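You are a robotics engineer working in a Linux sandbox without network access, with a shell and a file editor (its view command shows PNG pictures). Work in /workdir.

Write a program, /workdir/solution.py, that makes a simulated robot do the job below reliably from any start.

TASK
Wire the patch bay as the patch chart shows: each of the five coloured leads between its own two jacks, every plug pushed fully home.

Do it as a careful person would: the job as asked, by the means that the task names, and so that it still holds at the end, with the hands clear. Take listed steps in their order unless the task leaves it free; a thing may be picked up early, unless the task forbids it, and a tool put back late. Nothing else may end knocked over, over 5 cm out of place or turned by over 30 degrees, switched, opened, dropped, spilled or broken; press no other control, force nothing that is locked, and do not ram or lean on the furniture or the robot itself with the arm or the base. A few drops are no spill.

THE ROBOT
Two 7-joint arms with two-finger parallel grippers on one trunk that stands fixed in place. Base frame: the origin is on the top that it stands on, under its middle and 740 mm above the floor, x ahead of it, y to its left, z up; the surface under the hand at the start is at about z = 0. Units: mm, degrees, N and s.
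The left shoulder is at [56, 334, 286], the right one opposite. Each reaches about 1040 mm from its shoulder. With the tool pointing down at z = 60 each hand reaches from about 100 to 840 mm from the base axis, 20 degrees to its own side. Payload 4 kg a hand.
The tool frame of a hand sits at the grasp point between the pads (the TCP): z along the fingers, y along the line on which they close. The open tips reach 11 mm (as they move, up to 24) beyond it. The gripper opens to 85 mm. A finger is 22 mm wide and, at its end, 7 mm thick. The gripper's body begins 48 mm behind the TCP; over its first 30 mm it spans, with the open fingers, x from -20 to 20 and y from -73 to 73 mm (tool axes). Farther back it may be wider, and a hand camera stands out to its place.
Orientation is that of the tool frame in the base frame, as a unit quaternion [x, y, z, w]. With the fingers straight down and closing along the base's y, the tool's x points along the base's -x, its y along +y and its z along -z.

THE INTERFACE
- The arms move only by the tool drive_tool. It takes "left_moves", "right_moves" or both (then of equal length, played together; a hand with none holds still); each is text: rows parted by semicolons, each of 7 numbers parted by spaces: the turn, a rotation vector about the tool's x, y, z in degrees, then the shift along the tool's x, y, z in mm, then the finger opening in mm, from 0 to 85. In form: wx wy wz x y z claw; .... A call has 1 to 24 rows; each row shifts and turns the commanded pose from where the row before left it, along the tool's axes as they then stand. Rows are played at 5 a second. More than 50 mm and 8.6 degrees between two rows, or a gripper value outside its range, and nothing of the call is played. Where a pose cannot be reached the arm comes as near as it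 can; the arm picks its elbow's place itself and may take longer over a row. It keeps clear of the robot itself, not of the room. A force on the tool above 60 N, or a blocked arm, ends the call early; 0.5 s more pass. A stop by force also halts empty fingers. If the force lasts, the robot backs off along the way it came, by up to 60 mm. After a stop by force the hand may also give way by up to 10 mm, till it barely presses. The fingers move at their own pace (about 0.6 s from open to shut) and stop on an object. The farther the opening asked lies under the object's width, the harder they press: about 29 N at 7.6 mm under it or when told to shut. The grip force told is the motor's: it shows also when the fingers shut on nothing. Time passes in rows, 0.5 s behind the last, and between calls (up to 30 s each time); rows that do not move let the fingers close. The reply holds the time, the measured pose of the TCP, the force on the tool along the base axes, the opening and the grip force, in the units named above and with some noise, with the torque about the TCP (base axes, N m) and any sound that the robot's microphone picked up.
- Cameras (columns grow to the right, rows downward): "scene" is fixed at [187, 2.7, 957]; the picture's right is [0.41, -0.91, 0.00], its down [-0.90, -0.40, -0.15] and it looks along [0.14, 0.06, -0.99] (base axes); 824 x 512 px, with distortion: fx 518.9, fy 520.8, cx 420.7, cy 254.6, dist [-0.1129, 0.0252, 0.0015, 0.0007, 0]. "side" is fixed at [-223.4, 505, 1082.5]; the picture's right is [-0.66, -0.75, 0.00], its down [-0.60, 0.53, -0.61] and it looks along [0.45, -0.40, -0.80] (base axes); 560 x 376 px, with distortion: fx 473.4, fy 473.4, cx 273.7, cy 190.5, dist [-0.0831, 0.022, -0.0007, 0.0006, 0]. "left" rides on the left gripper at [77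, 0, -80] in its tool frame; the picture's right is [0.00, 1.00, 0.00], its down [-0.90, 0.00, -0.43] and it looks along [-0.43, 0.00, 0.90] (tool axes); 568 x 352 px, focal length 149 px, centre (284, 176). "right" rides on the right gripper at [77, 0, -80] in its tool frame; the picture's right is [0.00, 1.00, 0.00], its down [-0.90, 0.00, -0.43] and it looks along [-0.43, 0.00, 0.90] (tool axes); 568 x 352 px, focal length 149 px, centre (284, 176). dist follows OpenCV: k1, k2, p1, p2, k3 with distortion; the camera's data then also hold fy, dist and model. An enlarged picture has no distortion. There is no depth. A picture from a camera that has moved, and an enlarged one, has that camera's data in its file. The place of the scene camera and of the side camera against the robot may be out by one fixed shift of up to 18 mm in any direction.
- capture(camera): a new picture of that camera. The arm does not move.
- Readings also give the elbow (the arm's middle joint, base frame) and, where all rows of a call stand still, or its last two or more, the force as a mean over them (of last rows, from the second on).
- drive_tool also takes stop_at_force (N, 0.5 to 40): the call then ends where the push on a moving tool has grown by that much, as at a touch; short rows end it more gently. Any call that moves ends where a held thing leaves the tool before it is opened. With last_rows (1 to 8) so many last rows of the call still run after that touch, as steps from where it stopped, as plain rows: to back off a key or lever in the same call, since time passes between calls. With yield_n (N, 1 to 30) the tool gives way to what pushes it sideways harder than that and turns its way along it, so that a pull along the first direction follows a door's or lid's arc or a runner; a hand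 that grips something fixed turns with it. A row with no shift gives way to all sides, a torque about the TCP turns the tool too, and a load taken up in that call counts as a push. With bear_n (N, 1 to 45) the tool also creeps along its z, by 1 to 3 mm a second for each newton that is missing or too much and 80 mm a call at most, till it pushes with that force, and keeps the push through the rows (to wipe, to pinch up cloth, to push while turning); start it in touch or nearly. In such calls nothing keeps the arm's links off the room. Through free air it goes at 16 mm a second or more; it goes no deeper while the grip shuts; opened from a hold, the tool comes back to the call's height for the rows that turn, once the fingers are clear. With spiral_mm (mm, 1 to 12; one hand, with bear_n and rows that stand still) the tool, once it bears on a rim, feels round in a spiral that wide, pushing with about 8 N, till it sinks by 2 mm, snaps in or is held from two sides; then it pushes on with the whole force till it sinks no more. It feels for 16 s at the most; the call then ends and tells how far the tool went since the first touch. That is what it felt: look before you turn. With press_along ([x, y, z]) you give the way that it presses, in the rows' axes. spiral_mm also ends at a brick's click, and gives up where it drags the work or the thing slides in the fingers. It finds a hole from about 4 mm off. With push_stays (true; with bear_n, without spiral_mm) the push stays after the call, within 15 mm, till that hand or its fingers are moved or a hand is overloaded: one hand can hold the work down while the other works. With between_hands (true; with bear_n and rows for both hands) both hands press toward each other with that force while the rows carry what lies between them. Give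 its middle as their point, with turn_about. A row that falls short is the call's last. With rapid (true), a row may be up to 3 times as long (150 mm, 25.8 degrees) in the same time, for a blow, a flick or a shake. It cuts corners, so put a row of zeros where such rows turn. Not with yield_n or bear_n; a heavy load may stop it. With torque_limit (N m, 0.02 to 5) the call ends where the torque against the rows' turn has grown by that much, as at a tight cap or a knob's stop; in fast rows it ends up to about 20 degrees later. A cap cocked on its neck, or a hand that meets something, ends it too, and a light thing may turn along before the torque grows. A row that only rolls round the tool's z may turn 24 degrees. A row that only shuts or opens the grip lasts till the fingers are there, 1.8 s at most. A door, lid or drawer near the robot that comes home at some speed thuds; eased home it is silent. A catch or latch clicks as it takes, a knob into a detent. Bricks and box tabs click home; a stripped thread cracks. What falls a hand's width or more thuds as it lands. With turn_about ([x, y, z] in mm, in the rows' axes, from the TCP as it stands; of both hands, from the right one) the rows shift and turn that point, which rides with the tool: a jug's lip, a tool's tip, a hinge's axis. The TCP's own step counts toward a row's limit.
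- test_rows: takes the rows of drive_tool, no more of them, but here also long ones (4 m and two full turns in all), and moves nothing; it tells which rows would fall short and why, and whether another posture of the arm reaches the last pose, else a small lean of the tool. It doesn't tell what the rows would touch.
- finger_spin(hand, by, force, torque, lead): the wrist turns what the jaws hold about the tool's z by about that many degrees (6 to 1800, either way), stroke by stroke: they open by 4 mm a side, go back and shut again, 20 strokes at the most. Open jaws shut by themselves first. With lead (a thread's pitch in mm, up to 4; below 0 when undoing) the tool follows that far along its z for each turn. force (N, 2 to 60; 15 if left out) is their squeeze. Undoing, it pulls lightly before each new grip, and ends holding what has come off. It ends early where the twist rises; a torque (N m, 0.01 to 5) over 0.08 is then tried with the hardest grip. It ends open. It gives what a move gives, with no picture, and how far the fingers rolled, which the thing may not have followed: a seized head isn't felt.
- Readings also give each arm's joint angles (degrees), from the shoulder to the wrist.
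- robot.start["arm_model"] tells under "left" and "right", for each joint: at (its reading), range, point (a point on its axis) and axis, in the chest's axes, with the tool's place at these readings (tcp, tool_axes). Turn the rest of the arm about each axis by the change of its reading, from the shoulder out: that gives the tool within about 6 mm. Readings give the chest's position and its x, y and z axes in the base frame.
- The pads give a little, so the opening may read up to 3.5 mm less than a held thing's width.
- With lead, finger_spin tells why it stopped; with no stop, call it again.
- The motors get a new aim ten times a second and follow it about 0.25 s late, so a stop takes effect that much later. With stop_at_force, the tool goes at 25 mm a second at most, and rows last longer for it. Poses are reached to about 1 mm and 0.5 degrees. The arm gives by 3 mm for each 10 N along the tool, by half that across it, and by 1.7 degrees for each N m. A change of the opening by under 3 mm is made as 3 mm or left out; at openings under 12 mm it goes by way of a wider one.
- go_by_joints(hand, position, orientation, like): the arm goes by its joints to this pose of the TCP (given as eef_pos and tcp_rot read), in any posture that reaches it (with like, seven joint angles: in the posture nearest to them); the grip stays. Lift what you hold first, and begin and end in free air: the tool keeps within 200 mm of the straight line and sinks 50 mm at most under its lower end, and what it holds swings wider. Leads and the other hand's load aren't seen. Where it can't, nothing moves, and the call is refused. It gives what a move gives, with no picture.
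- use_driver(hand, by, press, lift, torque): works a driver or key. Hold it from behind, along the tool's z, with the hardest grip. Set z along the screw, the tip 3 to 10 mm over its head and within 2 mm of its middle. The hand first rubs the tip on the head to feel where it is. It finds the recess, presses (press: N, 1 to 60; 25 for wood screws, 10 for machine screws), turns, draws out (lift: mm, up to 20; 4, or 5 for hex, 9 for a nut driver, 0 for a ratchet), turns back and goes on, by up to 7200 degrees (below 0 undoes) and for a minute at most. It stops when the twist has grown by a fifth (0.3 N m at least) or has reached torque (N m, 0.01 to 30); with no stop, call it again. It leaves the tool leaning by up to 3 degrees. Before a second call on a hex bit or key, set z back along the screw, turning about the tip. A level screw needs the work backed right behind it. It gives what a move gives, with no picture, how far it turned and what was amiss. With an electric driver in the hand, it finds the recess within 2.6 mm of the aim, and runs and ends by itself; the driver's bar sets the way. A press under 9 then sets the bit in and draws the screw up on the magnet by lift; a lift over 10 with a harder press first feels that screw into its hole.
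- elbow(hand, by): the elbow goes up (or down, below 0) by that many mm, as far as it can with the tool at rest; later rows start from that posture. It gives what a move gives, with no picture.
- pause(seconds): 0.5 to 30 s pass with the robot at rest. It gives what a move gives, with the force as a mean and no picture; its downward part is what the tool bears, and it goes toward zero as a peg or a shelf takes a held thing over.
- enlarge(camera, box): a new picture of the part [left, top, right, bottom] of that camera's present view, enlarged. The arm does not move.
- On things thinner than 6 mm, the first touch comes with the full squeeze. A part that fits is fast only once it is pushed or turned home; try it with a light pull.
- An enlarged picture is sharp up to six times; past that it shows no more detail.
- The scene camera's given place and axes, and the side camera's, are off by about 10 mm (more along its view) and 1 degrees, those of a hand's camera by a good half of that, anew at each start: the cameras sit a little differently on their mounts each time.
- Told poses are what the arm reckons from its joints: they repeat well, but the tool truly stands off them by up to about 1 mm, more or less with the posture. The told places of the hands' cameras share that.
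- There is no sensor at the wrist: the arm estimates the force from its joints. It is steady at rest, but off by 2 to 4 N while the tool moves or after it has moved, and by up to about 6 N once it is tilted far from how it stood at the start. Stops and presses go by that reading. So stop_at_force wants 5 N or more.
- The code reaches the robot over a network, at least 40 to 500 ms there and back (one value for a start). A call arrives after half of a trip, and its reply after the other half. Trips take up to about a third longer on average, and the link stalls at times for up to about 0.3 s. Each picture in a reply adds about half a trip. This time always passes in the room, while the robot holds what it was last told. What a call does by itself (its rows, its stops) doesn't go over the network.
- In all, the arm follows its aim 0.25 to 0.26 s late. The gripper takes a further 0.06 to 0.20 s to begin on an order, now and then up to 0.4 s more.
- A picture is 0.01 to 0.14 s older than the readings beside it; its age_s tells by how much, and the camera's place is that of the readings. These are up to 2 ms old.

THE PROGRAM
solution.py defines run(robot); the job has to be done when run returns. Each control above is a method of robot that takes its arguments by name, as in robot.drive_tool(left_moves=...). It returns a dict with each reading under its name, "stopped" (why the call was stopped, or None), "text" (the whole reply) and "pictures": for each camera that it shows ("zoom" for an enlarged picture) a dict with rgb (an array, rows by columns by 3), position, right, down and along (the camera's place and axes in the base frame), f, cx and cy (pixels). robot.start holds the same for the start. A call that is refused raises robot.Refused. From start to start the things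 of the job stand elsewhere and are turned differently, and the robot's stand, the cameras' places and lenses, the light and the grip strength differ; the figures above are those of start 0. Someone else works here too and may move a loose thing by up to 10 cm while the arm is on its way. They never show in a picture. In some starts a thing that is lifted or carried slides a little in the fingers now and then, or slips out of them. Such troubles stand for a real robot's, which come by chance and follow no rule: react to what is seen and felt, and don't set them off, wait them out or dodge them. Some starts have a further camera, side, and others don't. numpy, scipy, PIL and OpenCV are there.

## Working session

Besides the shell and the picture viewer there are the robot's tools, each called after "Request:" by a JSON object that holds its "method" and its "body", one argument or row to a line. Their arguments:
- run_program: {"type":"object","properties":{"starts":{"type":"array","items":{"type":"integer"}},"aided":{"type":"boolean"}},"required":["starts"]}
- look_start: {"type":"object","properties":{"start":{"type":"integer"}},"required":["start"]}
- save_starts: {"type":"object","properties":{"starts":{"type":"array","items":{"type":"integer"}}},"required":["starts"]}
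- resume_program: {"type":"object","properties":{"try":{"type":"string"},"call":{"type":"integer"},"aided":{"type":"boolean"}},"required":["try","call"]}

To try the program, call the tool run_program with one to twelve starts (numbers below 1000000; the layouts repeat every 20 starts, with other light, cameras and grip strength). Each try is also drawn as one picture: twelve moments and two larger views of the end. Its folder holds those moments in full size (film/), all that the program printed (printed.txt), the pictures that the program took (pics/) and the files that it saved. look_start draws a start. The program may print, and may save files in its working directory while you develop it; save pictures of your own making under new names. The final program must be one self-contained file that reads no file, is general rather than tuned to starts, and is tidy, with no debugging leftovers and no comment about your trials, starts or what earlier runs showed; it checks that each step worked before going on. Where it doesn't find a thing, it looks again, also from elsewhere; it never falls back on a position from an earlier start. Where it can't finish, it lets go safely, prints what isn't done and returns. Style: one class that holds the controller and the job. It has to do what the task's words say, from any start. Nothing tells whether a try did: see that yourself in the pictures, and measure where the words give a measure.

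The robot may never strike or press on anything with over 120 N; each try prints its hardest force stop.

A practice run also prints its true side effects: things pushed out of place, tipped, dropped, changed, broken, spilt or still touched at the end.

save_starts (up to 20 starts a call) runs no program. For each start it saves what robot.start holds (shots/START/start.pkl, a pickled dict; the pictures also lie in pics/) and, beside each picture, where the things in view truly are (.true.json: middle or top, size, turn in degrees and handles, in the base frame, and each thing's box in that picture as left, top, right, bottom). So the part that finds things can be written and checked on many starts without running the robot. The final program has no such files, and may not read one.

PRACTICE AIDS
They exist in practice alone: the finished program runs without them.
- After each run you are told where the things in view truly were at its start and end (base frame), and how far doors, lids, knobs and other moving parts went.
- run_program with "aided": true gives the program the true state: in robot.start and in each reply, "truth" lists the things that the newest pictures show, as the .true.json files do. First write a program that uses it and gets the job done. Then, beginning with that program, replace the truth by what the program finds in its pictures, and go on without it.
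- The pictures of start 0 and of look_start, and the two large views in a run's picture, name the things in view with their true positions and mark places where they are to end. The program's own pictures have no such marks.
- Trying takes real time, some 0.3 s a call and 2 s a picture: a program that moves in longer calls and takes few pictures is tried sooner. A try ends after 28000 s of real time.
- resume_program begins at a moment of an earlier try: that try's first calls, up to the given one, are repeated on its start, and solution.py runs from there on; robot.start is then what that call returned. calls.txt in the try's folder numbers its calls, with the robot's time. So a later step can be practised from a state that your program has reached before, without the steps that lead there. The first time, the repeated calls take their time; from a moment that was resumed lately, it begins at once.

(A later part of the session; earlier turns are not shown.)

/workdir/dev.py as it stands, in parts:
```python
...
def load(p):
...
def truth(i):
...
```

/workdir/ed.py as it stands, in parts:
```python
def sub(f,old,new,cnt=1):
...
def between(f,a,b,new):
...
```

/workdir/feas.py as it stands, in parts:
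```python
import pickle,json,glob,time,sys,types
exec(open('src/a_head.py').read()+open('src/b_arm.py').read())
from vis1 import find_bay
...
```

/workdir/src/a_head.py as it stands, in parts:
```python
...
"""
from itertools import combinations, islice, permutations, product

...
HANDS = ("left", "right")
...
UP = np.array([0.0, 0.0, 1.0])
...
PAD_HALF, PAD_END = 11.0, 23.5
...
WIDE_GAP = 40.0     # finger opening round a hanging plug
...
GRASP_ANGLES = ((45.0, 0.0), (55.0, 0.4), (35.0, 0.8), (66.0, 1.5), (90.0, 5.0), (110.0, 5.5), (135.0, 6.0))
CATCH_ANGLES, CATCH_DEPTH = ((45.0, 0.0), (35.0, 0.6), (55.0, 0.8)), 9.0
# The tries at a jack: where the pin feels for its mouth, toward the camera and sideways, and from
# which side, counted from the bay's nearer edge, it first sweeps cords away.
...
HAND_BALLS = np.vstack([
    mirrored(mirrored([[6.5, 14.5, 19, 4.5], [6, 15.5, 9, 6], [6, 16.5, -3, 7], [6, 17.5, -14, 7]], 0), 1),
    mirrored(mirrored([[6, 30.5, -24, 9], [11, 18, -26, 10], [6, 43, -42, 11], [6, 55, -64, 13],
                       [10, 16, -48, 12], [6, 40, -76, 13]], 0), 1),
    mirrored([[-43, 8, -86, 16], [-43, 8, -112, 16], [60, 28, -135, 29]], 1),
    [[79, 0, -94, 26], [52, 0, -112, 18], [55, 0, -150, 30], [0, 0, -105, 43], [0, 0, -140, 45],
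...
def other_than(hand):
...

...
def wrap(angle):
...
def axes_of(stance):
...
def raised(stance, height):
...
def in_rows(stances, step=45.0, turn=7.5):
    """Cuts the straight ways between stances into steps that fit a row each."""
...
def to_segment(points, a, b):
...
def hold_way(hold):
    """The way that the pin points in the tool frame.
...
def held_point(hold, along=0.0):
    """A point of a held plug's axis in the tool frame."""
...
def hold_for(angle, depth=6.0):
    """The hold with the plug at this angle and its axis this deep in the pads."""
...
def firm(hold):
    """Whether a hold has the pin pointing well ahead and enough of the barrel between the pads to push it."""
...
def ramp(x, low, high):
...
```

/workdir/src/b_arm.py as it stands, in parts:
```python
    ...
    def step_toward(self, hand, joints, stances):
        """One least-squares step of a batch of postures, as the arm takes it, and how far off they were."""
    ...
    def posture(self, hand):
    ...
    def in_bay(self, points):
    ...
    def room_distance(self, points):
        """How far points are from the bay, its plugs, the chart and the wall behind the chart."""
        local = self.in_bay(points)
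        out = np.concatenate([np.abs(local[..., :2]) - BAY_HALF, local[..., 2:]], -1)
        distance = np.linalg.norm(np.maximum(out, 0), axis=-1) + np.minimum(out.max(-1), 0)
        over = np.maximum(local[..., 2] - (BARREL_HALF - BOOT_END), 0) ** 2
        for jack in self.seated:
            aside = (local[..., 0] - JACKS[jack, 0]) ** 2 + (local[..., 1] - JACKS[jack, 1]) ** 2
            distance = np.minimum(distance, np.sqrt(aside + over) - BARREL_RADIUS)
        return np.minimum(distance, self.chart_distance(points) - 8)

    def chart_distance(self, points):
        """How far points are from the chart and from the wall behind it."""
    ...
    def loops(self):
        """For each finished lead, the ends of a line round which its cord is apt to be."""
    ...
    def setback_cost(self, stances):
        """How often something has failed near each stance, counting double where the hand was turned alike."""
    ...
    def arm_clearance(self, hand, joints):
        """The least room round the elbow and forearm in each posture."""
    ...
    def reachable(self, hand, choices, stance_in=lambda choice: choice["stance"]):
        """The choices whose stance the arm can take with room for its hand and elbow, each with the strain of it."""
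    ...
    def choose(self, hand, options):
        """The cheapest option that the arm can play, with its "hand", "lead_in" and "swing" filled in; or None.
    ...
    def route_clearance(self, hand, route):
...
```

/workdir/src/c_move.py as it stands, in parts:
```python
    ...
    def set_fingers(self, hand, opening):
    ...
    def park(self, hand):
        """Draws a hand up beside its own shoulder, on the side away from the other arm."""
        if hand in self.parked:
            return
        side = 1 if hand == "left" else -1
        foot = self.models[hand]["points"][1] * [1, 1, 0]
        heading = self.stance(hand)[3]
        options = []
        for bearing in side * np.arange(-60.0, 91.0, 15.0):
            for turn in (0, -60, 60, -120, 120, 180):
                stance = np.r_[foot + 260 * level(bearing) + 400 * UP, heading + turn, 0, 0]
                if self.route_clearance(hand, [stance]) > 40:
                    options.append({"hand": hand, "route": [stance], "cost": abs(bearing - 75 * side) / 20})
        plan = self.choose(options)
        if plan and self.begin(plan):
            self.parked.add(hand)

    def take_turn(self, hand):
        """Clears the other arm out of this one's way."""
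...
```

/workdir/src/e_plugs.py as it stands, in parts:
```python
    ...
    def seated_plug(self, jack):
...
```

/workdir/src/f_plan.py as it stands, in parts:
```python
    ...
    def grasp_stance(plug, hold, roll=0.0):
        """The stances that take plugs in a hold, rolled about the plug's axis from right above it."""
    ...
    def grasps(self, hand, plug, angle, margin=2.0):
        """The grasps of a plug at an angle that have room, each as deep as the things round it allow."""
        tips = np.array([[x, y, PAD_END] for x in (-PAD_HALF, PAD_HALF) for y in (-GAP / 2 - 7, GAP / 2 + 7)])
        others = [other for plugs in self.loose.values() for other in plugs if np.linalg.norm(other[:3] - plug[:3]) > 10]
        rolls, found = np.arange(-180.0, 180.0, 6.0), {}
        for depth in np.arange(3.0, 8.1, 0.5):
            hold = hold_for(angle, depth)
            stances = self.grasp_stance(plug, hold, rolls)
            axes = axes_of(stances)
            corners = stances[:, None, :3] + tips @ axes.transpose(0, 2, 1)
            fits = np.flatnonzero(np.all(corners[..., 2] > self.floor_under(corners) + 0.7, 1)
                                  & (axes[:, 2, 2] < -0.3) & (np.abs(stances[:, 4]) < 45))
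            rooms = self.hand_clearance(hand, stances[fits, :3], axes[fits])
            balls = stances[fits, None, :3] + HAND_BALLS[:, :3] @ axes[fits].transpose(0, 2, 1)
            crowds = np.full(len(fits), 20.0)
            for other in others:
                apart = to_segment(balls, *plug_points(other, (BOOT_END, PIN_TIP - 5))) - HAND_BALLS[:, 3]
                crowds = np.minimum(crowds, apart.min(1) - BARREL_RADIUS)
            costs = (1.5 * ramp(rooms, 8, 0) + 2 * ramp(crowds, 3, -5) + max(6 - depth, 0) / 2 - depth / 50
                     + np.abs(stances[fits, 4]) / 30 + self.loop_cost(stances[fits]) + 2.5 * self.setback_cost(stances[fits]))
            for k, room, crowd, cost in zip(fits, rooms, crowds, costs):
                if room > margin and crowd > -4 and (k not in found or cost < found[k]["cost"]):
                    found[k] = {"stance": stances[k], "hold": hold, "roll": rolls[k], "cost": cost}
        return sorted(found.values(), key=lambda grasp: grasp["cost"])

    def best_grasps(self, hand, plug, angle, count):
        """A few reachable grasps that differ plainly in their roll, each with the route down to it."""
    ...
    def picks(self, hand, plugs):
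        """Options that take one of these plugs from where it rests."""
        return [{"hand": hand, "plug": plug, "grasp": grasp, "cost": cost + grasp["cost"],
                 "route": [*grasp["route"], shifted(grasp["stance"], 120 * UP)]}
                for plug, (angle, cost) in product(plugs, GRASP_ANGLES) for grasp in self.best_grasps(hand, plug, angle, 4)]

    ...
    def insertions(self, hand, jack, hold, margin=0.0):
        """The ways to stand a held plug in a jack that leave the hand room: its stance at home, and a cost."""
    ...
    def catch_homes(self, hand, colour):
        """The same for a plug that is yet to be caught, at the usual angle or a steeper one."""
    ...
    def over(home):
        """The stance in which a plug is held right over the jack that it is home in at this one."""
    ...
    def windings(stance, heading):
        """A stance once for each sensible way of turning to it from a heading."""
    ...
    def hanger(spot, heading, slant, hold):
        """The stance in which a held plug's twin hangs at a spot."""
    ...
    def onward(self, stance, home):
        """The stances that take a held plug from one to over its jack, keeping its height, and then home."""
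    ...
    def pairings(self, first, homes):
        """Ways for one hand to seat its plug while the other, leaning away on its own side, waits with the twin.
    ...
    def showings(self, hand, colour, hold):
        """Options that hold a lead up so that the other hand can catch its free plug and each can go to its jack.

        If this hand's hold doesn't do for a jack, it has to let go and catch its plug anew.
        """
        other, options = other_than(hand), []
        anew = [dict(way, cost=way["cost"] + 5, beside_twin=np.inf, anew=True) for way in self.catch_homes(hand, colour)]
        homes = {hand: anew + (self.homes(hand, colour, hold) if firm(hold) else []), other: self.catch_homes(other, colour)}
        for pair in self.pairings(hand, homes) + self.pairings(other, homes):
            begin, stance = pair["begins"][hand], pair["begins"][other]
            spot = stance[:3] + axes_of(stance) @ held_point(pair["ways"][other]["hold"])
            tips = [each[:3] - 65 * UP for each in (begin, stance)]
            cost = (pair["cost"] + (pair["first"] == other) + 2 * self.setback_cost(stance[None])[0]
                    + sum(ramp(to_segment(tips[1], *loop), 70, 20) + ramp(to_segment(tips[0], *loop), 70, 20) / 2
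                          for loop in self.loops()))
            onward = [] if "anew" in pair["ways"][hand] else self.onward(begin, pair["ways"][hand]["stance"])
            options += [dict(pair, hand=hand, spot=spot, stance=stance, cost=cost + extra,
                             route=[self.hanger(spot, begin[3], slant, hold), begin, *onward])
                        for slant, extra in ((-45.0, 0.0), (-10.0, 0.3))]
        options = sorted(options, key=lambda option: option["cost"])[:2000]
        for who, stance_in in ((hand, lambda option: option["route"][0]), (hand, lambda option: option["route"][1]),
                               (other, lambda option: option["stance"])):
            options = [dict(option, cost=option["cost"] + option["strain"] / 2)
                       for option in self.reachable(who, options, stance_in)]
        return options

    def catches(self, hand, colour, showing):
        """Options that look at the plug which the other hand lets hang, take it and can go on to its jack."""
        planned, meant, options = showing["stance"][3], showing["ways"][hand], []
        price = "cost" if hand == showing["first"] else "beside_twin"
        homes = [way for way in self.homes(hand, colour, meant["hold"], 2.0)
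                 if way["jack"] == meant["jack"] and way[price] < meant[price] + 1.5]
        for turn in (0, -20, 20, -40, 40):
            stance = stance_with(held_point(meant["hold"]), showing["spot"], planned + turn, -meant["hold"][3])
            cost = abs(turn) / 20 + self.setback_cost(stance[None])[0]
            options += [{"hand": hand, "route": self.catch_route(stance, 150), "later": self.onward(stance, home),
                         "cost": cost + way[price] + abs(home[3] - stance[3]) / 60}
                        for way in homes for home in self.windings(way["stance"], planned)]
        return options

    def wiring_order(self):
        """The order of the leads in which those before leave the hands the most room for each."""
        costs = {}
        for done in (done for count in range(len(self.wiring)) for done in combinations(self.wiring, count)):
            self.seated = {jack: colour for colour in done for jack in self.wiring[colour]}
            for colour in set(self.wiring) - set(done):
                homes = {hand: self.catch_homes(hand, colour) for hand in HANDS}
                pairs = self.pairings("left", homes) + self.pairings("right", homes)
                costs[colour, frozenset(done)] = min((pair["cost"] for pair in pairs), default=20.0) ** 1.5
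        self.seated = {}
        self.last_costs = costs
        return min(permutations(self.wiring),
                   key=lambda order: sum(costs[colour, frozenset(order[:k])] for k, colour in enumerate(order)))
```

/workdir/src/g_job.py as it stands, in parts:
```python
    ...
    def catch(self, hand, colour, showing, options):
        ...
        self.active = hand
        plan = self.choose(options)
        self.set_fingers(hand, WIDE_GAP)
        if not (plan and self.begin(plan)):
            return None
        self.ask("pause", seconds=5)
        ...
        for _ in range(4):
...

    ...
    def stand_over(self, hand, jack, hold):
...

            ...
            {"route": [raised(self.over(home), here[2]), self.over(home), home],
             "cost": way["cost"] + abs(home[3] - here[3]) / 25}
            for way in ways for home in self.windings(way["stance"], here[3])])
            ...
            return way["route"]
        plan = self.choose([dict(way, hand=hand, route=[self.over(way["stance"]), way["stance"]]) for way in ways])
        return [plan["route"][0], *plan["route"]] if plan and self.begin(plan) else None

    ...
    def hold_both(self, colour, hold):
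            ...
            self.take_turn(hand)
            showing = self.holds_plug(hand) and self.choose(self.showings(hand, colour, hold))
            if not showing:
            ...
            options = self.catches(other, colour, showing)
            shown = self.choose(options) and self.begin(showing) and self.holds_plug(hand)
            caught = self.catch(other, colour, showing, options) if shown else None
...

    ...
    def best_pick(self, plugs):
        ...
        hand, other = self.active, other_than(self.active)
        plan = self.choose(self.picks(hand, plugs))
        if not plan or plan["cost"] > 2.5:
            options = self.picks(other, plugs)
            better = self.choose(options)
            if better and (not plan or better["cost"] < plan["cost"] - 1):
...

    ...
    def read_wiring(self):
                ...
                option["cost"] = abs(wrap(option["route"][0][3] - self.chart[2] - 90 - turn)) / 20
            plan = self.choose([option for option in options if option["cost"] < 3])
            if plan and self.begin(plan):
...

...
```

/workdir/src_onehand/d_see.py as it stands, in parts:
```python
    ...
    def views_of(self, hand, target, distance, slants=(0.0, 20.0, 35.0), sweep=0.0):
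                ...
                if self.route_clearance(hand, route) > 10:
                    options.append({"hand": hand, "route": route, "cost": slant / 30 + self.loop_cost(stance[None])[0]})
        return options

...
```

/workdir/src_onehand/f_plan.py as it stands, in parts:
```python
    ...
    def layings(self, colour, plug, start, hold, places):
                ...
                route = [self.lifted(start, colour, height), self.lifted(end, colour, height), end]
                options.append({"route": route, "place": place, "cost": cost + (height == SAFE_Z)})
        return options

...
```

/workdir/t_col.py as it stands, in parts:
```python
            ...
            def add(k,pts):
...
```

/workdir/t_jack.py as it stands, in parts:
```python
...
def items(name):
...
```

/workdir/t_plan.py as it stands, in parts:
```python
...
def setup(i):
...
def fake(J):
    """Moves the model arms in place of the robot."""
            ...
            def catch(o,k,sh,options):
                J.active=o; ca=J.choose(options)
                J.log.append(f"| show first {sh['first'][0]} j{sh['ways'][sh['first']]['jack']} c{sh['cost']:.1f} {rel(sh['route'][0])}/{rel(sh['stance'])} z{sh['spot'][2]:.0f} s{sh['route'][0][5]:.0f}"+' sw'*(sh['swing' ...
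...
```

```bash
cd /workdir; cat > /tmp/e2.py <<'E'
from ed import *
sub('c_move.py','options.append({"hand": hand, "route": [stance],','options.append({"route": [stance],')
sub('c_move.py','plan = self.choose(options)','plan = self.choose(hand, options)')
sub('d_see.py','options.append({"hand": hand, "route": route,','options.append({"route": route,')
sub('d_see.py','plan = self.choose(options)','plan = self.choose(hand, options)')
sub('e_plugs.py','self.choose(options)','self.choose(hand, options)',0)
sub('f_plan.py','return [{"hand": hand, "plug": plug,','return [{"plug": plug,')
sub('f_plan.py','options += [{"hand": hand, "route": self.catch_route','options += [{"route": self.catch_route')
sub('g_job.py','''        plan = self.choose(options)
        self.set_fingers(hand, WIDE_GAP)''','''        plan = self.choose(hand, options)
        self.set_fingers(hand, WIDE_GAP)''')
sub('g_job.py','self.choose([dict(way, hand=hand, route=','self.choose(hand, [dict(way, route=')
sub('g_job.py','self.choose(self.showings(hand, colour, hold))','self.choose(hand, self.showings(hand, colour, hold))')
sub('g_job.py','shown = self.choose(options)','shown = self.choose(other, options)')
sub('g_job.py','self.choose(self.picks(hand, plugs))','self.choose(hand, self.picks(hand, plugs))')
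sub('g_job.py','better = self.choose(options)','better = self.choose(other, options)')
sub('g_job.py','''                plan = self.choose(options)
        if plan and self.openings''','''                plan = self.choose(other, options)
        if plan and self.openings''')
sub('g_job.py','self.choose([option for option in options if','self.choose(hand, [option for option in options if')
between('f_plan.py','''        other, options = other_than(hand), []
        anew''','''    def catches(''','''        other, pairs, options = other_than(hand), [], []
        anew = [dict(way, cost=way["cost"] + 5, beside_twin=np.inf, anew=True) for way in self.catch_homes(hand, colour)]
        homes = {hand: anew + (self.homes(hand, colour, hold) if firm(hold) else []), other: self.catch_homes(other, colour)}
        for pair in self.pairings(hand, homes) + self.pairings(other, homes):
            begin, stance = pair["begins"][hand], pair["begins"][other]
            spot = stance[:3] + axes_of(stance) @ held_point(pair["ways"][other]["hold"])
            cost = (pair["cost"] + (pair["first"] == other) + 2 * self.setback_cost(stance[None])[0]
                    + sum(ramp(to_segment(stance[:3] - 65 * UP, *loop), 70, 20)
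                          + ramp(to_segment(begin[:3] - 65 * UP, *loop), 70, 20) / 2 for loop in self.loops()))
            pairs.append(dict(pair, spot=spot, stance=stance, cost=cost))
        for who in HANDS:
            pairs = [dict(pair, cost=pair["cost"] + pair["strain"] / 2)
                     for pair in self.reachable(who, pairs, lambda pair: pair["begins"][who])]
        for pair, (turn, slant, cost) in product(sorted(pairs, key=lambda pair: pair["cost"])[:500], HANGERS):
            begin, way = pair["begins"][hand], pair["ways"][hand]
            options.append(dict(pair, cost=pair["cost"] + cost, route=[
                self.hanger(pair["spot"], begin[3] + turn, slant, hold), begin,
                *([] if "anew" in way else self.onward(begin, way["stance"]))]))
        return [dict(option, cost=option["cost"] + option["strain"] / 2)
                for option in self.reachable(hand, options, lambda option: option["route"][0])]

''')
sub('a_head.py','''# The tries at a jack''','''# Ways to hold a lead up: the turn from the heading in which the hand goes on, the slant and a cost.
HANGERS = ((0, -45.0, 0.0), (0, -10.0, 0.4), (-40, -45.0, 0.7), (40, -45.0, 0.7), (-80, -45.0, 1.5), (80, -45.0, 1.5))
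# The tries at a jack''')
between('f_plan.py','''    def wiring_order(''',None,'''    def rehearse(self, hand, colour):
        """Whether both hands could do their parts if this one had picked up the lead."""
        active, self.active = self.active, other_than(hand)
        showing = self.choose(hand, self.showings(hand, colour, hold_for(50.0)))
        self.active = hand
        catch = showing and self.choose(other_than(hand), self.catches(other_than(hand), colour, showing))
        self.active = active
        return bool(catch)

    def wiring_order(self):
        """The order of the leads in which those before leave the hands the most room for each.

        Each step is rated by the stances at its jacks, and those of the best order are then rehearsed.
        """
        def steps_of(order):
            return [(colour, frozenset(order[:count])) for count, colour in enumerate(order)]

        def suppose(done):
            self.seated = {jack: colour for colour in done for jack in self.wiring[colour]}

        costs, rehearsed = {}, set()
        for colour, done in {step for order in permutations(self.wiring) for step in steps_of(order)}:
            suppose(done)
            homes = {hand: self.catch_homes(hand, colour) for hand in HANDS}
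            pairs = self.pairings("left", homes) + self.pairings("right", homes)
            costs[colour, done] = min((pair["cost"] for pair in pairs), default=20.0) ** 1.5
        for _ in range(25):
            order = min(permutations(self.wiring), key=lambda order: sum(map(costs.get, steps_of(order))))
            doubts = [step for step in steps_of(order) if step not in rehearsed]
            if not doubts:
                break
            colour, done = step = max(doubts, key=costs.get)
            suppose(done)
            costs[step] += 10 * sum(not self.rehearse(hand, colour) for hand in HANDS) ** 2
            rehearsed.add(step)
        suppose(())
        self.last_costs = costs
        return order
''')
sub('a_head.py','import combinations, islice,','import islice,')
s=open('t_plan.py').read().replace("J.choose(options)","J.choose(o,options)"); open('t_plan.py','w').write(s)
E
PYTHONPATH=. python /tmp/e2.py; export OMP_NUM_THREADS=1 OPENBLAS_NUM_THREADS=1; (python t_plan.py 2 13 8 > /tmp/p1.txt 2>&1 &); python t_plan.py 14 10 3 > /tmp/p2.txt 2>&1; sleep 20; cat /tmp/p1.txt /tmp/p2.txt
```

```text
start 2
  order w0.1 r0.6 g0.3 b0.7 y0.1 52s
  white  l c2.2 a55 r0 h-84 lift480 | show first l j1 c0.3 -120/36 z165 s-45 | catch c3.2 -4>-4 a45  | in1 -120  | in11 0  6s
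  red    l c0.5 a45 r0 h-107 lift480 | show first l j0 c1.1 -135/36 z245 s-45 | catch c4.2 16>16 a45  | in0 -135  | in10 90  5s
  green  l c2.0 a55 r0 h-25 lift480 | show first l j8 c2.5 -95/64 z245 s-45 sw | catch c3.4 24>24 a45  | in8 -135  | in3 60  5s
  blue   r c2.0 a66 r0 h-96 lift480 | show first r j2 c8.9 35/-101 z245 s-45 sw | catch c0.6 -101>-101 a45 | show first l j7 c1.0 -135/64 z245 s-45 | catch c4.3 24>24 a45  | in7 -135  | in2 75  5s
  yellow r c1.1 a45 r0 h-101 lift480 | show first r j5 c1.4 60/-128 z165 s-45 sw | catch c0.4 -128>-128 a45  | in5 60  | in6 -135  4s
start 13
  order w0.0 r0.6 g0.3 b4.8 y0.1 81s
  white  l c1.3 a55 r0 h-85 lift480 | show first l j1 c0.5 -120/34 z165 s-45 | catch c3.4 14>14 a45  | in1 -120  | in11 30  5s
  red    l c0.1 a45 r0 h-99 lift480 | show first l j0 c1.2 -135/34 z245 s-45 | catch c3.3 14>14 a45  | in0 -135  | in10 90  5s
  green  l c1.3 a55 r0 h-10 lift480 | show first l j8 c1.7 -135/34 z245 s-45 sw | catch c2.9 14>14 a45  | in8 -135 RESWING | in3 45  5s
  blue   r c1.6 a55 r0 h-110 lift480 | show first r j2 c8.7 50/-104 z245 s-45 sw | catch c0.5 -104>-104 a45 | show first l j7 c1.7 -135/34 z165 s-45 | catch c5.8 -6>-6 a45  | in7 -135  | in2 0 SETB1 6s
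  yellow r c0.9 a55 r0 h-117 lift480 | show first r j5 c2.1 0/-132 z165 s-45 sw | catch c0.7 -132>-152 a45  | in5 0  | in6 -135  3s
start 8
  order w0.0 r0.5 g0.2 b1.3 y0.1 40s
  white  l c1.3 a55 r0 h-77 lift480 | show first l j1 c0.3 -120/42 z165 s-45 | catch c3.3 22>42 a35  | in1 -120  | in11 60  4s
  red    l c0.5 a45 r0 h-97 lift480 | show first l j0 c1.1 -135/42 z245 s-45 | catch c3.7 22>42 a35  | in0 -135  | in10 90  4s
start 14
  order b0.1 g1.7 w0.4 y0.4 r4.8 49s
  blue   r c1.0 a55 r0 h-94 lift480 | show first r j2 c1.9 30/154 z165 s-45 sw | catch c0.8 154>154 a45  | in2 30  | in7 135  4s
  green  l c0.4 a45 r0 h-15 lift480 | show first r j8 c3.4 126/15 z251 s-45 sw | catch c0.8 15>15 a45  | in8 15  | in3 105  3s
  white  l c1.2 a45 r0 h-86 lift480 | show first l j1 c1.7 135/14 z245 s-45 sw | catch c0.5 14>14 a45  | in1 135  | in11 30  4s
  yellow r c1.0 a55 r0 h-94 lift480 | show first r j5 c2.0 15/126 z245 s-45 sw | catch c3.2 166>166 a45  | in5 15  | in6 120  3s
  red    l c1.2 a45 r0 h-94 lift480 | show first l j0 c6.4 135/-41 z245 s-45 sw | catch c6.0 -41>-21 a35  | in0 135  | in10 -120  3s
start 10
  order g0.1 b2.1 r0.1 w2.4 y1.2 53s
  green   FAILED TypeError("'NoneType  0s
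  blue   r c0.7 a45 r0 h-88 lift480 | show first r j7 c3.6 -90/156 z165 s-45 sw NOWAY | show first r j7 c2.9 -75/156 z245 s-45 | catch c1.3 156>156 a45  | in7 -75  | in2 150 SETB1 6s
  red    l c1.6 a55 r0 h-92 lift420 | show first l j0 c1.5 165/16 z165 s-45 sw | catch c1.6 -4>-24 a45  | in0 165  | in10 15  4s
  white  l c2.1 a66 r0 h-98 lift480 | show first l j1 c9.2 -180/16 z245 s-45 sw | catch c1.6 -4>-4 a55  | in1 -180  | in11 15  4s
  yellow r c2.8 a66 r0 h-91 lift420 | show first r j5 c2.7 15/156 z165 s-45 sw | catch c3.5 156>156 a45  | in5 15  | in6 165  5s
start 3
  order g0.2 b2.1 y0.3 r3.2 w3.7 51s
  green  l c0.2 a45 r0 h-18 lift480 | show first l j8 c1.3 135/13 z165 s-45 sw | catch c0.6 13>13 a45  | in8 135  | in3 15  5s
  blue   r c0.7 a45 r0 h-107 lift480 | show first l j7 c4.1 13/120 z251 s-45 sw | catch c0.4 120>120 a45  | in7 120  | in2 75  3s
  yellow r c1.0 a55 r0 h-100 lift480 | show first r j5 c1.8 15/126 z165 s-45 sw | catch c1.7 146>146 a45  | in5 15  | in6 120  4s
  red    l c0.9 a45 r0 h-91 lift480 | show first l j0 c4.9 135/13 z245 s-45 sw | catch c2.9 13>13 a35  | in0 135  | in10 30  4s
  white  l c0.5 a45 r0 h-91 lift480 | show first r j11 c5.6 126/15 z251 s-45 sw | catch c4.9 15>35 a45  | in11 15  | in1 105  4s
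```

```bash
cd /workdir; cat /tmp/p1.txt | tail -4; export OMP_NUM_THREADS=1 OPENBLAS_NUM_THREADS=1; python - <<'E'
from t_plan import *
J=setup(10); fake(J)
for h in HANDS: J.take_turn(h)
print(J.bay,J.chart)
for p in J.loose['green']:
    print(p,J.in_bay(p[:3]),wrap(p[3]-J.bay[2]), J.chart_distance(p[:3]))
    for h in HANDS:
        print(h,[(a,len(g:=J.grasps(h,p,a)),len(J.reachable(h,g)),len(J.best_grasps(h,p,a,4))) for a,_ in GRASP_ANGLES])
E
ls shots/10/pics
```

```text
  red    l c0.5 a45 r0 h-97 lift480 | show first l j0 c1.1 -135/42 z245 s-45 | catch c3.7 22>42 a35  | in0 -135  | in10 90  4s
  green  l c0.9 a55 r0 h4 lift480 FAILED AssertionError() | show first l j8 c1.5 -120/42 z245 s-45 sw | catch c3.1 22>2 a45  | in8 -120  | NOIN 5s
  blue   r c1.7 a55 r0 h-96 lift480 | show first r j2 c8.8 50/-96 z245 s-45 sw | catch c0.9 -96>-96 a45 | show first l j7 c1.7 -135/42 z245 s-45 | catch c5.0 22>2 a35  | in7 -135 RESWING | in2 105  5s
  yellow r c3.0 a66 r0 h-63 lift480 | show first r j5 c1.9 0/-123 z245 s-45 sw | catch c2.3 -123>-123 a45  | in5 0  | in6 -120  4s
[312.  38. -86.] [469.61 109.49 -90.77]
[411. -37.   7. -90.   0.] [ 81.72  93.53 -46.  ] -4.0 53.8184104090219
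left [(45.0, 0, 0, 0), (55.0, 0, 0, 0), (35.0, 0, 0, 0), (66.0, 0, 0, 0), (90.0, 0, 0, 0), (110.0, 0, 0, 0), (135.0, 0, 0, 0)]
right [(45.0, 0, 0, 0), (55.0, 0, 0, 0), (35.0, 0, 0, 0), (66.0, 0, 0, 0), (90.0, 0, 0, 0), (110.0, 0, 0, 0), (135.0, 0, 0, 0)]
[451. -37.   7. -90.   0.] [ 84.51 133.43 -46.  ] -4.0 18.024233483798852
left [(45.0, 0, 0, 0), (55.0, 0, 0, 0), (35.0, 0, 0, 0), (66.0, 0, 0, 0), (90.0, 0, 0, 0), (110.0, 0, 0, 0), (135.0, 0, 0, 0)]
right [(45.0, 0, 0, 0), (55.0, 0, 0, 0), (35.0, 0, 0, 0), (66.0, 0, 0, 0), (90.0, 0, 0, 0), (110.0, 0, 0, 0), (135.0, 0, 0, 0)]
000_left.json
000_left.png
000_left.true.json
000_right.json
000_right.png
000_right.true.json
000_scene.json
000_scene.png
000_scene.true.json
000_side.json
000_side.png
000_side.true.json
```

View /workdir/shots/10/pics/000_scene.png

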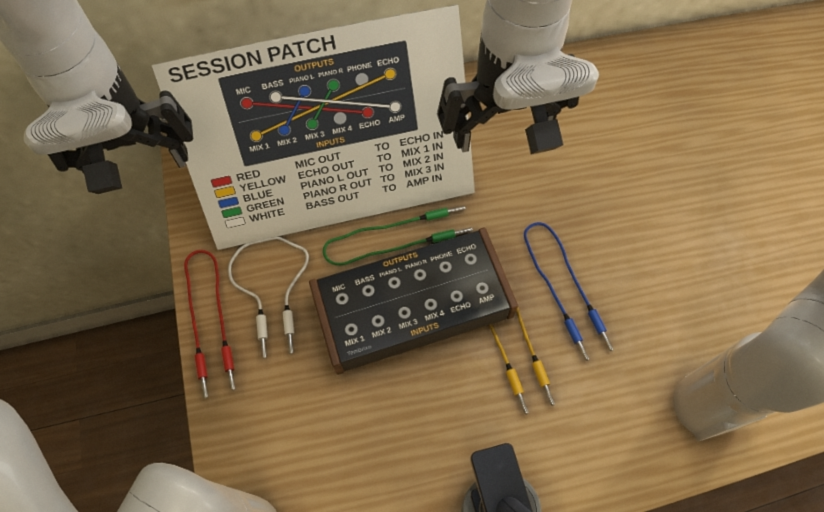

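```bash
cd /workdir; export OMP_NUM_THREADS=1 OPENBLAS_NUM_THREADS=1; python - <<'E'
from t_plan import *
J=setup(10); fake(J)
for h in HANDS: J.take_turn(h)
print([ (t['name'],t['centre'],t.get('yaw'),t.get('size')) for t in truth(10) if 'plug' not in t['name']][:8])
for p in J.loose['green']:
  for a in (45,55,66,80,90,110,135):
    best=[]
    for slide in (0,8,-8):
      for depth in (3.,5.):
        hold=hold_for(a,depth); hold[:3]+=slide*hold_way(hold); rolls=np.arange(-45,45,1.5); st=J.grasp_stance(p,hold,rolls); ax=axes_of(st)
        pts=st[:,None,:3]+HAND_BALLS[:,:3]@ax.transpose(0,2,1); d=J.room_distance(pts)-HAND_BALLS[:,3]; ch=J.chart_distance(pts)-8-HAND_BALLS[:,3]
        k=np.argmax(d.min(1)); best.append((round(d.min(1)[k],1),rolls[k],slide,depth,HAND_BALLS[np.argmin(d[k])].tolist(),round(ch[k].min(),1),HAND_BALLS[np.argmin(ch[k])].tolist()))
    print(p[:2],a,max(best))
# all layouts: plugs' distance from bay/chart
for i in range(20):
    J=setup(i); print(i,[(k[0],round(float(max(J.room_distance(p[:3]) for p in v)))) for k,v in J.loose.items() if v and max(J.room_distance(p[:3]) for p in v)<60])
E
```

```text
[('red patch lead', [408.0, 343.0, 3.0], None, None), ('yellow patch lead', [273.0, -88.0, 3.0], None, None), ('blue patch lead', [324.0, -189.0, 3.0], None, None), ('green patch lead', [431.0, 74.0, 3.0], None, None), ('white patch lead', [427.0, 240.0, 3.0], None, None), ('patch bay', [312.0, 38.0, 27.0], -86.0, [274.0, 134.0, 53.0])]
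[411. -37.] 45 (np.float64(-3.2), np.float64(-10.5), 8, 3.0, [-6.0, 30.5, -24.0, 9.0], np.float64(-2.0), [-6.0, -55.0, -64.0, 13.0])
[411. -37.] 55 (np.float64(-1.8), np.float64(-12.0), 8, 3.0, [-6.0, -55.0, -64.0, 13.0], np.float64(-1.8), [-6.0, -55.0, -64.0, 13.0])
[411. -37.] 66 (np.float64(-1.1), np.float64(-12.0), 8, 3.0, [-6.0, 30.5, -24.0, 9.0], np.float64(-0.1), [-6.0, -55.0, -64.0, 13.0])
[411. -37.] 80 (np.float64(-0.3), np.float64(-12.0), 8, 3.0, [-6.0, 30.5, -24.0, 9.0], np.float64(1.0), [-6.0, -55.0, -64.0, 13.0])
[411. -37.] 90 (np.float64(-1.5), np.float64(-12.0), 8, 3.0, [6.0, 30.5, -24.0, 9.0], np.float64(0.8), [6.0, -55.0, -64.0, 13.0])
[411. -37.] 110 (np.float64(-2.7), np.float64(-13.5), 8, 3.0, [6.0, -55.0, -64.0, 13.0], np.float64(-2.7), [6.0, -55.0, -64.0, 13.0])
[411. -37.] 135 (np.float64(-6.3), np.float64(-12.0), 8, 3.0, [6.0, 30.5, -24.0, 9.0], np.float64(-5.3), [6.0, -55.0, -64.0, 13.0])
[451. -37.] 45 (np.float64(-7.0), np.float64(12.0), 8, 3.0, [-6.0, 55.0, -64.0, 13.0], np.float64(-6.3), [-6.0, -55.0, -64.0, 13.0])
[451. -37.] 55 (np.float64(-3.3), np.float64(13.5), 8, 3.0, [-6.5, -14.5, 19.0, 4.5], np.float64(-3.3), [-6.5, -14.5, 19.0, 4.5])
[451. -37.] 66 (np.float64(-2.9), np.float64(16.5), 8, 3.0, [-6.5, -14.5, 19.0, 4.5], np.float64(-2.9), [-6.5, -14.5, 19.0, 4.5])
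[451. -37.] 80 (np.float64(-3.4), np.float64(16.5), 8, 3.0, [-6.5, -14.5, 19.0, 4.5], np.float64(-3.4), [-6.5, -14.5, 19.0, 4.5])
[451. -37.] 90 (np.float64(-4.0), np.float64(16.5), 8, 3.0, [6.5, -14.5, 19.0, 4.5], np.float64(-4.0), [6.5, -14.5, 19.0, 4.5])
[451. -37.] 110 (np.float64(-3.4), np.float64(16.5), 8, 3.0, [6.0, 43.0, -42.0, 11.0], np.float64(-3.0), [6.5, -14.5, 19.0, 4.5])
[451. -37.] 135 (np.float64(-7.9), np.float64(12.0), -8, 3.0, [6.0, -55.0, -64.0, 13.0], np.float64(-7.9), [6.0, -55.0, -64.0, 13.0])
0 []
1 []
2 []
3 []
4 []
5 []
6 [('g', 56)]
7 [('g', 46)]
8 [('g', 49)]
9 []
10 [('g', 27)]
11 []
12 [('y', 55)]
13 [('g', 42)]
14 []
15 []
16 [('g', 56)]
17 [('g', 38)]
18 []
19 []
```

```bash
cd /workdir; export OMP_NUM_THREADS=1 OPENBLAS_NUM_THREADS=1; sed -i 's/self.chart_distance(points) - 8)/self.chart_distance(points) - self.chart_margin)/' src/b_arm.py; python - <<'E'
from t_plan import *
print(set(t['name'] for t in truth(10)))
J=setup(10); fake(J); J.chart_margin=8
for h in HANDS: J.take_turn(h)
for m in (4,3,2,0):
  J.chart_margin=m
  for p in J.loose['green']:
    for h in HANDS:
        print(m,p[0],h,[(a,len(g:=J.grasps(h,p,a)),len(J.reachable(h,g)),len(J.best_grasps(h,p,a,4))) for a,_ in GRASP_ANGLES])
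E
grep -h "calib\|chart" runs/019_start2*/printed.txt | head
```

```text
{'yellow patch lead', 'blue patch lead', 'patch bay', 'white plug', 'green plug', 'red plug', 'blue plug', 'white patch lead', 'yellow plug', 'red patch lead', 'green patch lead'}
4 411.0 left [(45.0, 0, 0, 0), (55.0, 0, 0, 0), (35.0, 0, 0, 0), (66.0, 0, 0, 0), (90.0, 0, 0, 0), (110.0, 0, 0, 0), (135.0, 0, 0, 0)]
4 411.0 right [(45.0, 0, 0, 0), (55.0, 0, 0, 0), (35.0, 0, 0, 0), (66.0, 0, 0, 0), (90.0, 0, 0, 0), (110.0, 0, 0, 0), (135.0, 0, 0, 0)]
4 451.0 left [(45.0, 0, 0, 0), (55.0, 0, 0, 0), (35.0, 0, 0, 0), (66.0, 0, 0, 0), (90.0, 0, 0, 0), (110.0, 0, 0, 0), (135.0, 0, 0, 0)]
4 451.0 right [(45.0, 0, 0, 0), (55.0, 0, 0, 0), (35.0, 0, 0, 0), (66.0, 0, 0, 0), (90.0, 0, 0, 0), (110.0, 0, 0, 0), (135.0, 0, 0, 0)]
3 411.0 left [(45.0, 0, 0, 0), (55.0, 0, 0, 0), (35.0, 0, 0, 0), (66.0, 0, 0, 0), (90.0, 0, 0, 0), (110.0, 0, 0, 0), (135.0, 0, 0, 0)]
3 411.0 right [(45.0, 0, 0, 0), (55.0, 0, 0, 0), (35.0, 0, 0, 0), (66.0, 0, 0, 0), (90.0, 0, 0, 0), (110.0, 0, 0, 0), (135.0, 0, 0, 0)]
3 451.0 left [(45.0, 0, 0, 0), (55.0, 0, 0, 0), (35.0, 0, 0, 0), (66.0, 0, 0, 0), (90.0, 0, 0, 0), (110.0, 0, 0, 0), (135.0, 0, 0, 0)]
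3 451.0 right [(45.0, 0, 0, 0), (55.0, 0, 0, 0), (35.0, 0, 0, 0), (66.0, 0, 0, 0), (90.0, 0, 0, 0), (110.0, 0, 0, 0), (135.0, 0, 0, 0)]
2 411.0 left [(45.0, 0, 0, 0), (55.0, 0, 0, 0), (35.0, 0, 0, 0), (66.0, 0, 0, 0), (90.0, 0, 0, 0), (110.0, 0, 0, 0), (135.0, 0, 0, 0)]
2 411.0 right [(45.0, 0, 0, 0), (55.0, 0, 0, 0), (35.0, 0, 0, 0), (66.0, 0, 0, 0), (90.0, 0, 0, 0), (110.0, 0, 0, 0), (135.0, 0, 0, 0)]
2 451.0 left [(45.0, 0, 0, 0), (55.0, 0, 0, 0), (35.0, 0, 0, 0), (66.0, 0, 0, 0), (90.0, 0, 0, 0), (110.0, 0, 0, 0), (135.0, 0, 0, 0)]
2 451.0 right [(45.0, 0, 0, 0), (55.0, 0, 0, 0), (35.0, 0, 0, 0), (66.0, 0, 0, 0), (90.0, 0, 0, 0), (110.0, 0, 0, 0), (135.0, 0, 0, 0)]
0 411.0 left [(45.0, 0, 0, 0), (55.0, 0, 0, 0), (35.0, 0, 0, 0), (66.0, 0, 0, 0), (90.0, 0, 0, 0), (110.0, 0, 0, 0), (135.0, 0, 0, 0)]
0 411.0 right [(45.0, 0, 0, 0), (55.0, 0, 0, 0), (35.0, 0, 0, 0), (66.0, 0, 0, 0), (90.0, 0, 0, 0), (110.0, 0, 0, 0), (135.0, 0, 0, 0)]
0 451.0 left [(45.0, 0, 0, 0), (55.0, 0, 0, 0), (35.0, 0, 0, 0), (66.0, 0, 0, 0), (90.0, 1, 1, 1), (110.0, 0, 0, 0), (135.0, 0, 0, 0)]
0 451.0 right [(45.0, 0, 0, 0), (55.0, 0, 0, 0), (35.0, 0, 0, 0), (66.0, 0, 0, 0), (90.0, 1, 1, 1), (110.0, 0, 0, 0), (135.0, 0, 0, 0)]
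[14 t44 r63] calib left True res 0.46 [-3.93, 0.94, 10.03, 0.17, 0.48, 0.37] [ 375.7  253.8 -129.9]
[34 t101 r133] calib right True res 0.25 [0.56, 0.63, 0.02, -0.55, -0.23, 0.35] [ 374.3  253.1 -130.2]
[14 t45 r61] calib left True res 0.29 [0.7, -2.06, 0.16, -0.06, -0.15, 0.4] [247.3  47.6 -99.2]
[30 t89 r120] calib right True res 0.11 [-0.95, 0.11, -11.15, 0.34, 0.79, -0.02] [246.7  50.  -98.2]
```

```bash
cd /workdir; export OMP_NUM_THREADS=1 OPENBLAS_NUM_THREADS=1; python - <<'E'
from t_plan import *
J=setup(10); fake(J); J.chart_margin=0
for h in HANDS: J.take_turn(h)
for p in J.loose['green']:
  for gap in (23,31,39):
   tips = np.array([[x, y, PAD_END] for x in (-PAD_HALF, PAD_HALF) for y in (-gap / 2 - 7, gap / 2 + 7)])
   B=HAND_BALLS.copy(); B[:28,1]+=np.sign(B[:28,1])*(gap-23)/2*(B[:28,2]>-45)
   for a in (45,55,66,90):
    best=[]
    for off in (-(gap/2-8.5),0,gap/2-8.5):
      for slide in (0,6):
       for depth in (3.,4.,5.):
        hold=hold_for(a,depth); hold[:3]+=slide*hold_way(hold); hold[1]=off; rolls=np.arange(-30,30,1.5); st=J.grasp_stance(p,hold,rolls); ax=axes_of(st)
        ok=((st[:, None, :3] + tips @ ax.transpose(0, 2, 1))[...,2]>0.5).all(1)
        pts=st[:,None,:3]+B[:,:3]@ax.transpose(0,2,1); d=(J.room_distance(pts)-B[:,3]); m=np.where(ok,d.min(1),-99)
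        k=np.argmax(m); best.append((round(float(m[k]),1),float(rolls[k]),off,slide,depth,HAND_BALLS[np.argmin(d[k])].tolist()))
    print(p[:2],gap,a,max(best))
E
```

```text
[411. -37.] 23 45 (-3.3, -10.5, 0, 6, 3.0, [-6.0, 30.5, -24.0, 9.0])
[411. -37.] 23 55 (-1.1, -9.0, 3.0, 6, 3.0, [-6.0, 30.5, -24.0, 9.0])
[411. -37.] 23 66 (-1.0, -9.0, 3.0, 6, 3.0, [-6.0, 30.5, -24.0, 9.0])
[411. -37.] 23 90 (-1.9, -9.0, 3.0, 6, 3.0, [6.0, 30.5, -24.0, 9.0])
[411. -37.] 31 45 (-6.2, -6.0, 7.0, 6, 3.0, [-6.0, 43.0, -42.0, 11.0])
[411. -37.] 31 55 (-3.3, -6.0, 7.0, 6, 3.0, [-6.0, 30.5, -24.0, 9.0])
[411. -37.] 31 66 (-3.3, -6.0, 7.0, 6, 3.0, [-6.0, 30.5, -24.0, 9.0])
[411. -37.] 31 90 (-2.8, -12.0, -7.0, 6, 3.0, [6.0, 30.5, -24.0, 9.0])
[411. -37.] 39 45 (-7.2, -4.5, 11.0, 6, 3.0, [-6.0, 43.0, -42.0, 11.0])
[411. -37.] 39 55 (-4.3, -4.5, 11.0, 6, 3.0, [-6.0, 30.5, -24.0, 9.0])
[411. -37.] 39 66 (-4.5, -4.5, 11.0, 6, 3.0, [-6.0, 30.5, -24.0, 9.0])
[411. -37.] 39 90 (-5.9, -4.5, 11.0, 6, 3.0, [6.0, 30.5, -24.0, 9.0])
[451. -37.] 23 45 (-2.8, 9.0, 0, 6, 3.0, [-6.0, 55.0, -64.0, 13.0])
[451. -37.] 23 55 (2.7, 9.0, -3.0, 6, 3.0, [-6.0, 55.0, -64.0, 13.0])
[451. -37.] 23 66 (5.8, 7.5, -3.0, 6, 3.0, [-6.5, -14.5, 19.0, 4.5])
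[451. -37.] 23 90 (4.9, 7.5, -3.0, 6, 3.0, [6.5, -14.5, 19.0, 4.5])
[451. -37.] 31 45 (-2.8, 9.0, 0, 6, 3.0, [-6.0, 55.0, -64.0, 13.0])
[451. -37.] 31 55 (1.1, 4.5, -7.0, 6, 3.0, [-6.0, 43.0, -42.0, 11.0])
[451. -37.] 31 66 (2.7, 3.0, -7.0, 6, 3.0, [-6.0, -55.0, -64.0, 13.0])
[451. -37.] 31 90 (4.3, 3.0, -7.0, 6, 3.0, [6.5, -14.5, 19.0, 4.5])
[451. -37.] 39 45 (-3.9, 1.5, -11.0, 6, 3.0, [-6.0, 43.0, -42.0, 11.0])
[451. -37.] 39 55 (-1.7, 0.0, -11.0, 6, 3.0, [-6.0, -55.0, -64.0, 13.0])
[451. -37.] 39 66 (1.5, 1.5, -11.0, 6, 3.0, [-6.0, 43.0, -42.0, 11.0])
[451. -37.] 39 90 (4.1, 1.5, -11.0, 6, 3.0, [6.5, -14.5, 19.0, 4.5])
```

```bash
cd /workdir; export OMP_NUM_THREADS=1 OPENBLAS_NUM_THREADS=1; cat > /tmp/e3.py <<'E'
from ed import *
sub('b_arm.py','self.chart_distance(points) - self.chart_margin)','self.chart_distance(points) - 8 * ramp(points[..., 2], 90, 160))')
sub('f_plan.py','rolls, found = np.arange(-180.0, 180.0, 6.0), {}','rolls, found = np.arange(-180.0, 180.0, 4.0), {}')
sub('g_job.py','abs(home[3] - here[3]) / 25}','abs(home[3] - here[3]) / 45}')
E
PYTHONPATH=. python /tmp/e3.py; python - <<'E'
from t_plan import *
J=setup(10); fake(J)
for h in HANDS: J.take_turn(h)
for p in J.loose['green']:
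    for h in HANDS:
        print(p[0],h,[(a,len(g:=J.grasps(h,p,a)),len(J.reachable(h,g)),len(J.best_grasps(h,p,a,4))) for a,_ in GRASP_ANGLES])
        print(p[0],h,[(a,len(g:=J.grasps(h,p,a,0.)),len(J.reachable(h,g))) for a,_ in GRASP_ANGLES])
E
```

```text
411.0 left [(45.0, 0, 0, 0), (55.0, 0, 0, 0), (35.0, 0, 0, 0), (66.0, 0, 0, 0), (90.0, 0, 0, 0), (110.0, 0, 0, 0), (135.0, 0, 0, 0)]
411.0 left [(45.0, 0, 0), (55.0, 0, 0), (35.0, 0, 0), (66.0, 0, 0), (90.0, 0, 0), (110.0, 0, 0), (135.0, 0, 0)]
411.0 right [(45.0, 0, 0, 0), (55.0, 0, 0, 0), (35.0, 0, 0, 0), (66.0, 0, 0, 0), (90.0, 0, 0, 0), (110.0, 0, 0, 0), (135.0, 0, 0, 0)]
411.0 right [(45.0, 0, 0), (55.0, 0, 0), (35.0, 0, 0), (66.0, 0, 0), (90.0, 0, 0), (110.0, 0, 0), (135.0, 0, 0)]
451.0 left [(45.0, 0, 0, 0), (55.0, 0, 0, 0), (35.0, 0, 0, 0), (66.0, 1, 1, 1), (90.0, 1, 1, 1), (110.0, 1, 1, 1), (135.0, 0, 0, 0)]
451.0 left [(45.0, 0, 0), (55.0, 1, 1), (35.0, 0, 0), (66.0, 1, 1), (90.0, 1, 1), (110.0, 1, 1), (135.0, 0, 0)]
451.0 right [(45.0, 0, 0, 0), (55.0, 0, 0, 0), (35.0, 0, 0, 0), (66.0, 1, 1, 1), (90.0, 1, 1, 1), (110.0, 1, 1, 1), (135.0, 0, 0, 0)]
451.0 right [(45.0, 0, 0), (55.0, 1, 1), (35.0, 0, 0), (66.0, 1, 1), (90.0, 1, 1), (110.0, 1, 1), (135.0, 0, 0)]
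```

```bash
cd /workdir; export OMP_NUM_THREADS=1 OPENBLAS_NUM_THREADS=1; sed -i 's/self.chart_distance(points) - 8 \* ramp(points\[..., 2\], 90, 160))/self.chart_distance(points) + 3 - 11 * ramp(points[..., 2], 60, 160))/' src/b_arm.py; cat > t_f4.py <<'E'
from t_plan import *
arg=sys.argv[1]; j=int(sys.argv[2])
i,k=arg.split('_'); J=setup(int(i)); fake(J); S=pickle.load(open(f'/tmp/fail_{arg}.pkl','rb')); hold=S.pop('hold')
for a,v in S.items(): setattr(J,a,v)
J.readings=dict(J.readings); fake(J)
h=J.active; o=other_than(h); print(h,hold,J.seated,J.stance(h),np.degrees(J.posture(h)),J.stance(o),J.parked,J.bay,J.chart, np.degrees(J.models[h]['range']).T)
J.anchor=J.seated_plug(sum(J.wiring[k])-j)[:3]; here=J.stance(h)
for w in J.insertions(h,j,hold):
    r=J.reachable(h,[w])
    for home in J.windings(w['stance'],here[3]):
        route=[raised(J.over(home),here[2]),J.over(home),home]
        rows=in_rows([J.stance(h,route[0][3]),*route]); q=J.posture(h)[None]; why='ok'
        for n,s in enumerate(rows):
            for _ in range(3): q,e=J.step_toward(h,q,s[None])
            room=J.arm_clearance(h,q)[0]
            if e[0]>1.5 or room<0: why=(n,len(rows),round(e[0]),round(room),np.degrees(q[0]).round()); break
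        print(round(wrap(home[3]-J.bay[2])),round(home[3]-here[3]),'%.1f'%w['cost'],r and round(r[0]['strain'],1),'clear %.0f'%J.route_clearance(h,route),why)
E
python t_f4.py 8_green 3
```

```text
right [-1.09  0.   20.68 45.    0.  ] {1: 'white', 11: 'white', 0: 'red', 10: 'red', 8: 'green'} [ 342.99   91.92  264.01 -137.5    -1.63  -48.65] [ -80.78  -13.58 -135.43  126.59  -30.73   -4.39 -166.23] [128.86 586.33 400.   100.75   0.     0.  ] {'left'} [ 376.25  244.25 -139.25] [ 454.79   35.05 -132.21] [[-175. -126. -175.    2. -175. -117. -175.]
 [ 175.  126.  175.  145.  175.  117.  175.]]
15 13 0.8 0.0 clear 9 (5, 9, 4, 166, array([-117.,  -28., -175.,  112.,   -9.,   -5., -175.]))
30 28 0.3 0.0 clear 9 (2, 10, 29, 151, array([-107.,  -13., -165.,  118.,  -10.,    3., -175.]))
45 43 0.1 [] clear 9 (2, 12, 18, 137, array([-113.,  -11., -167.,  119.,  -48.,    5., -133.]))
60 58 0.1 0.0 clear 9 (2, 14, 24, 131, array([-115.,   -9., -169.,  120.,  -22.,    5., -159.]))
75 73 0.1 0.0 clear 9 (2, 16, 34, 128, array([-115.,   -9., -170.,  121.,  -10.,    4., -172.]))
90 88 0.2 0.2 clear 9 (2, 18, 39, 128, array([-114.,   -8., -170.,  123.,    5.,    2., -175.]))
105 103 0.3 0.2 clear 9 (2, 20, 52, 134, array([-113.,  -10., -171.,  126.,   -8.,   -4., -175.]))
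120 118 0.6 0.4 clear 9 (2, 22, 104, 136, array([-115.,  -11., -171.,  129.,   -6.,   -9., -175.]))
150 -212 2.9 [] clear 4 (2, 26, 104, 135, array([-115.,  -11., -171.,  129.,   -6.,   -9., -175.]))
150 148 2.9 [] clear 4 (2, 26, 104, 135, array([-115.,  -11., -171.,  129.,   -6.,   -9., -175.]))
165 -197 3.9 [] clear 4 (2, 28, 103, 135, array([-115.,  -11., -171.,  129.,   -6.,   -9., -175.]))
165 163 3.9 [] clear 4 (2, 28, 103, 135, array([-115.,  -11., -171.,  129.,   -6.,   -9., -175.]))
```

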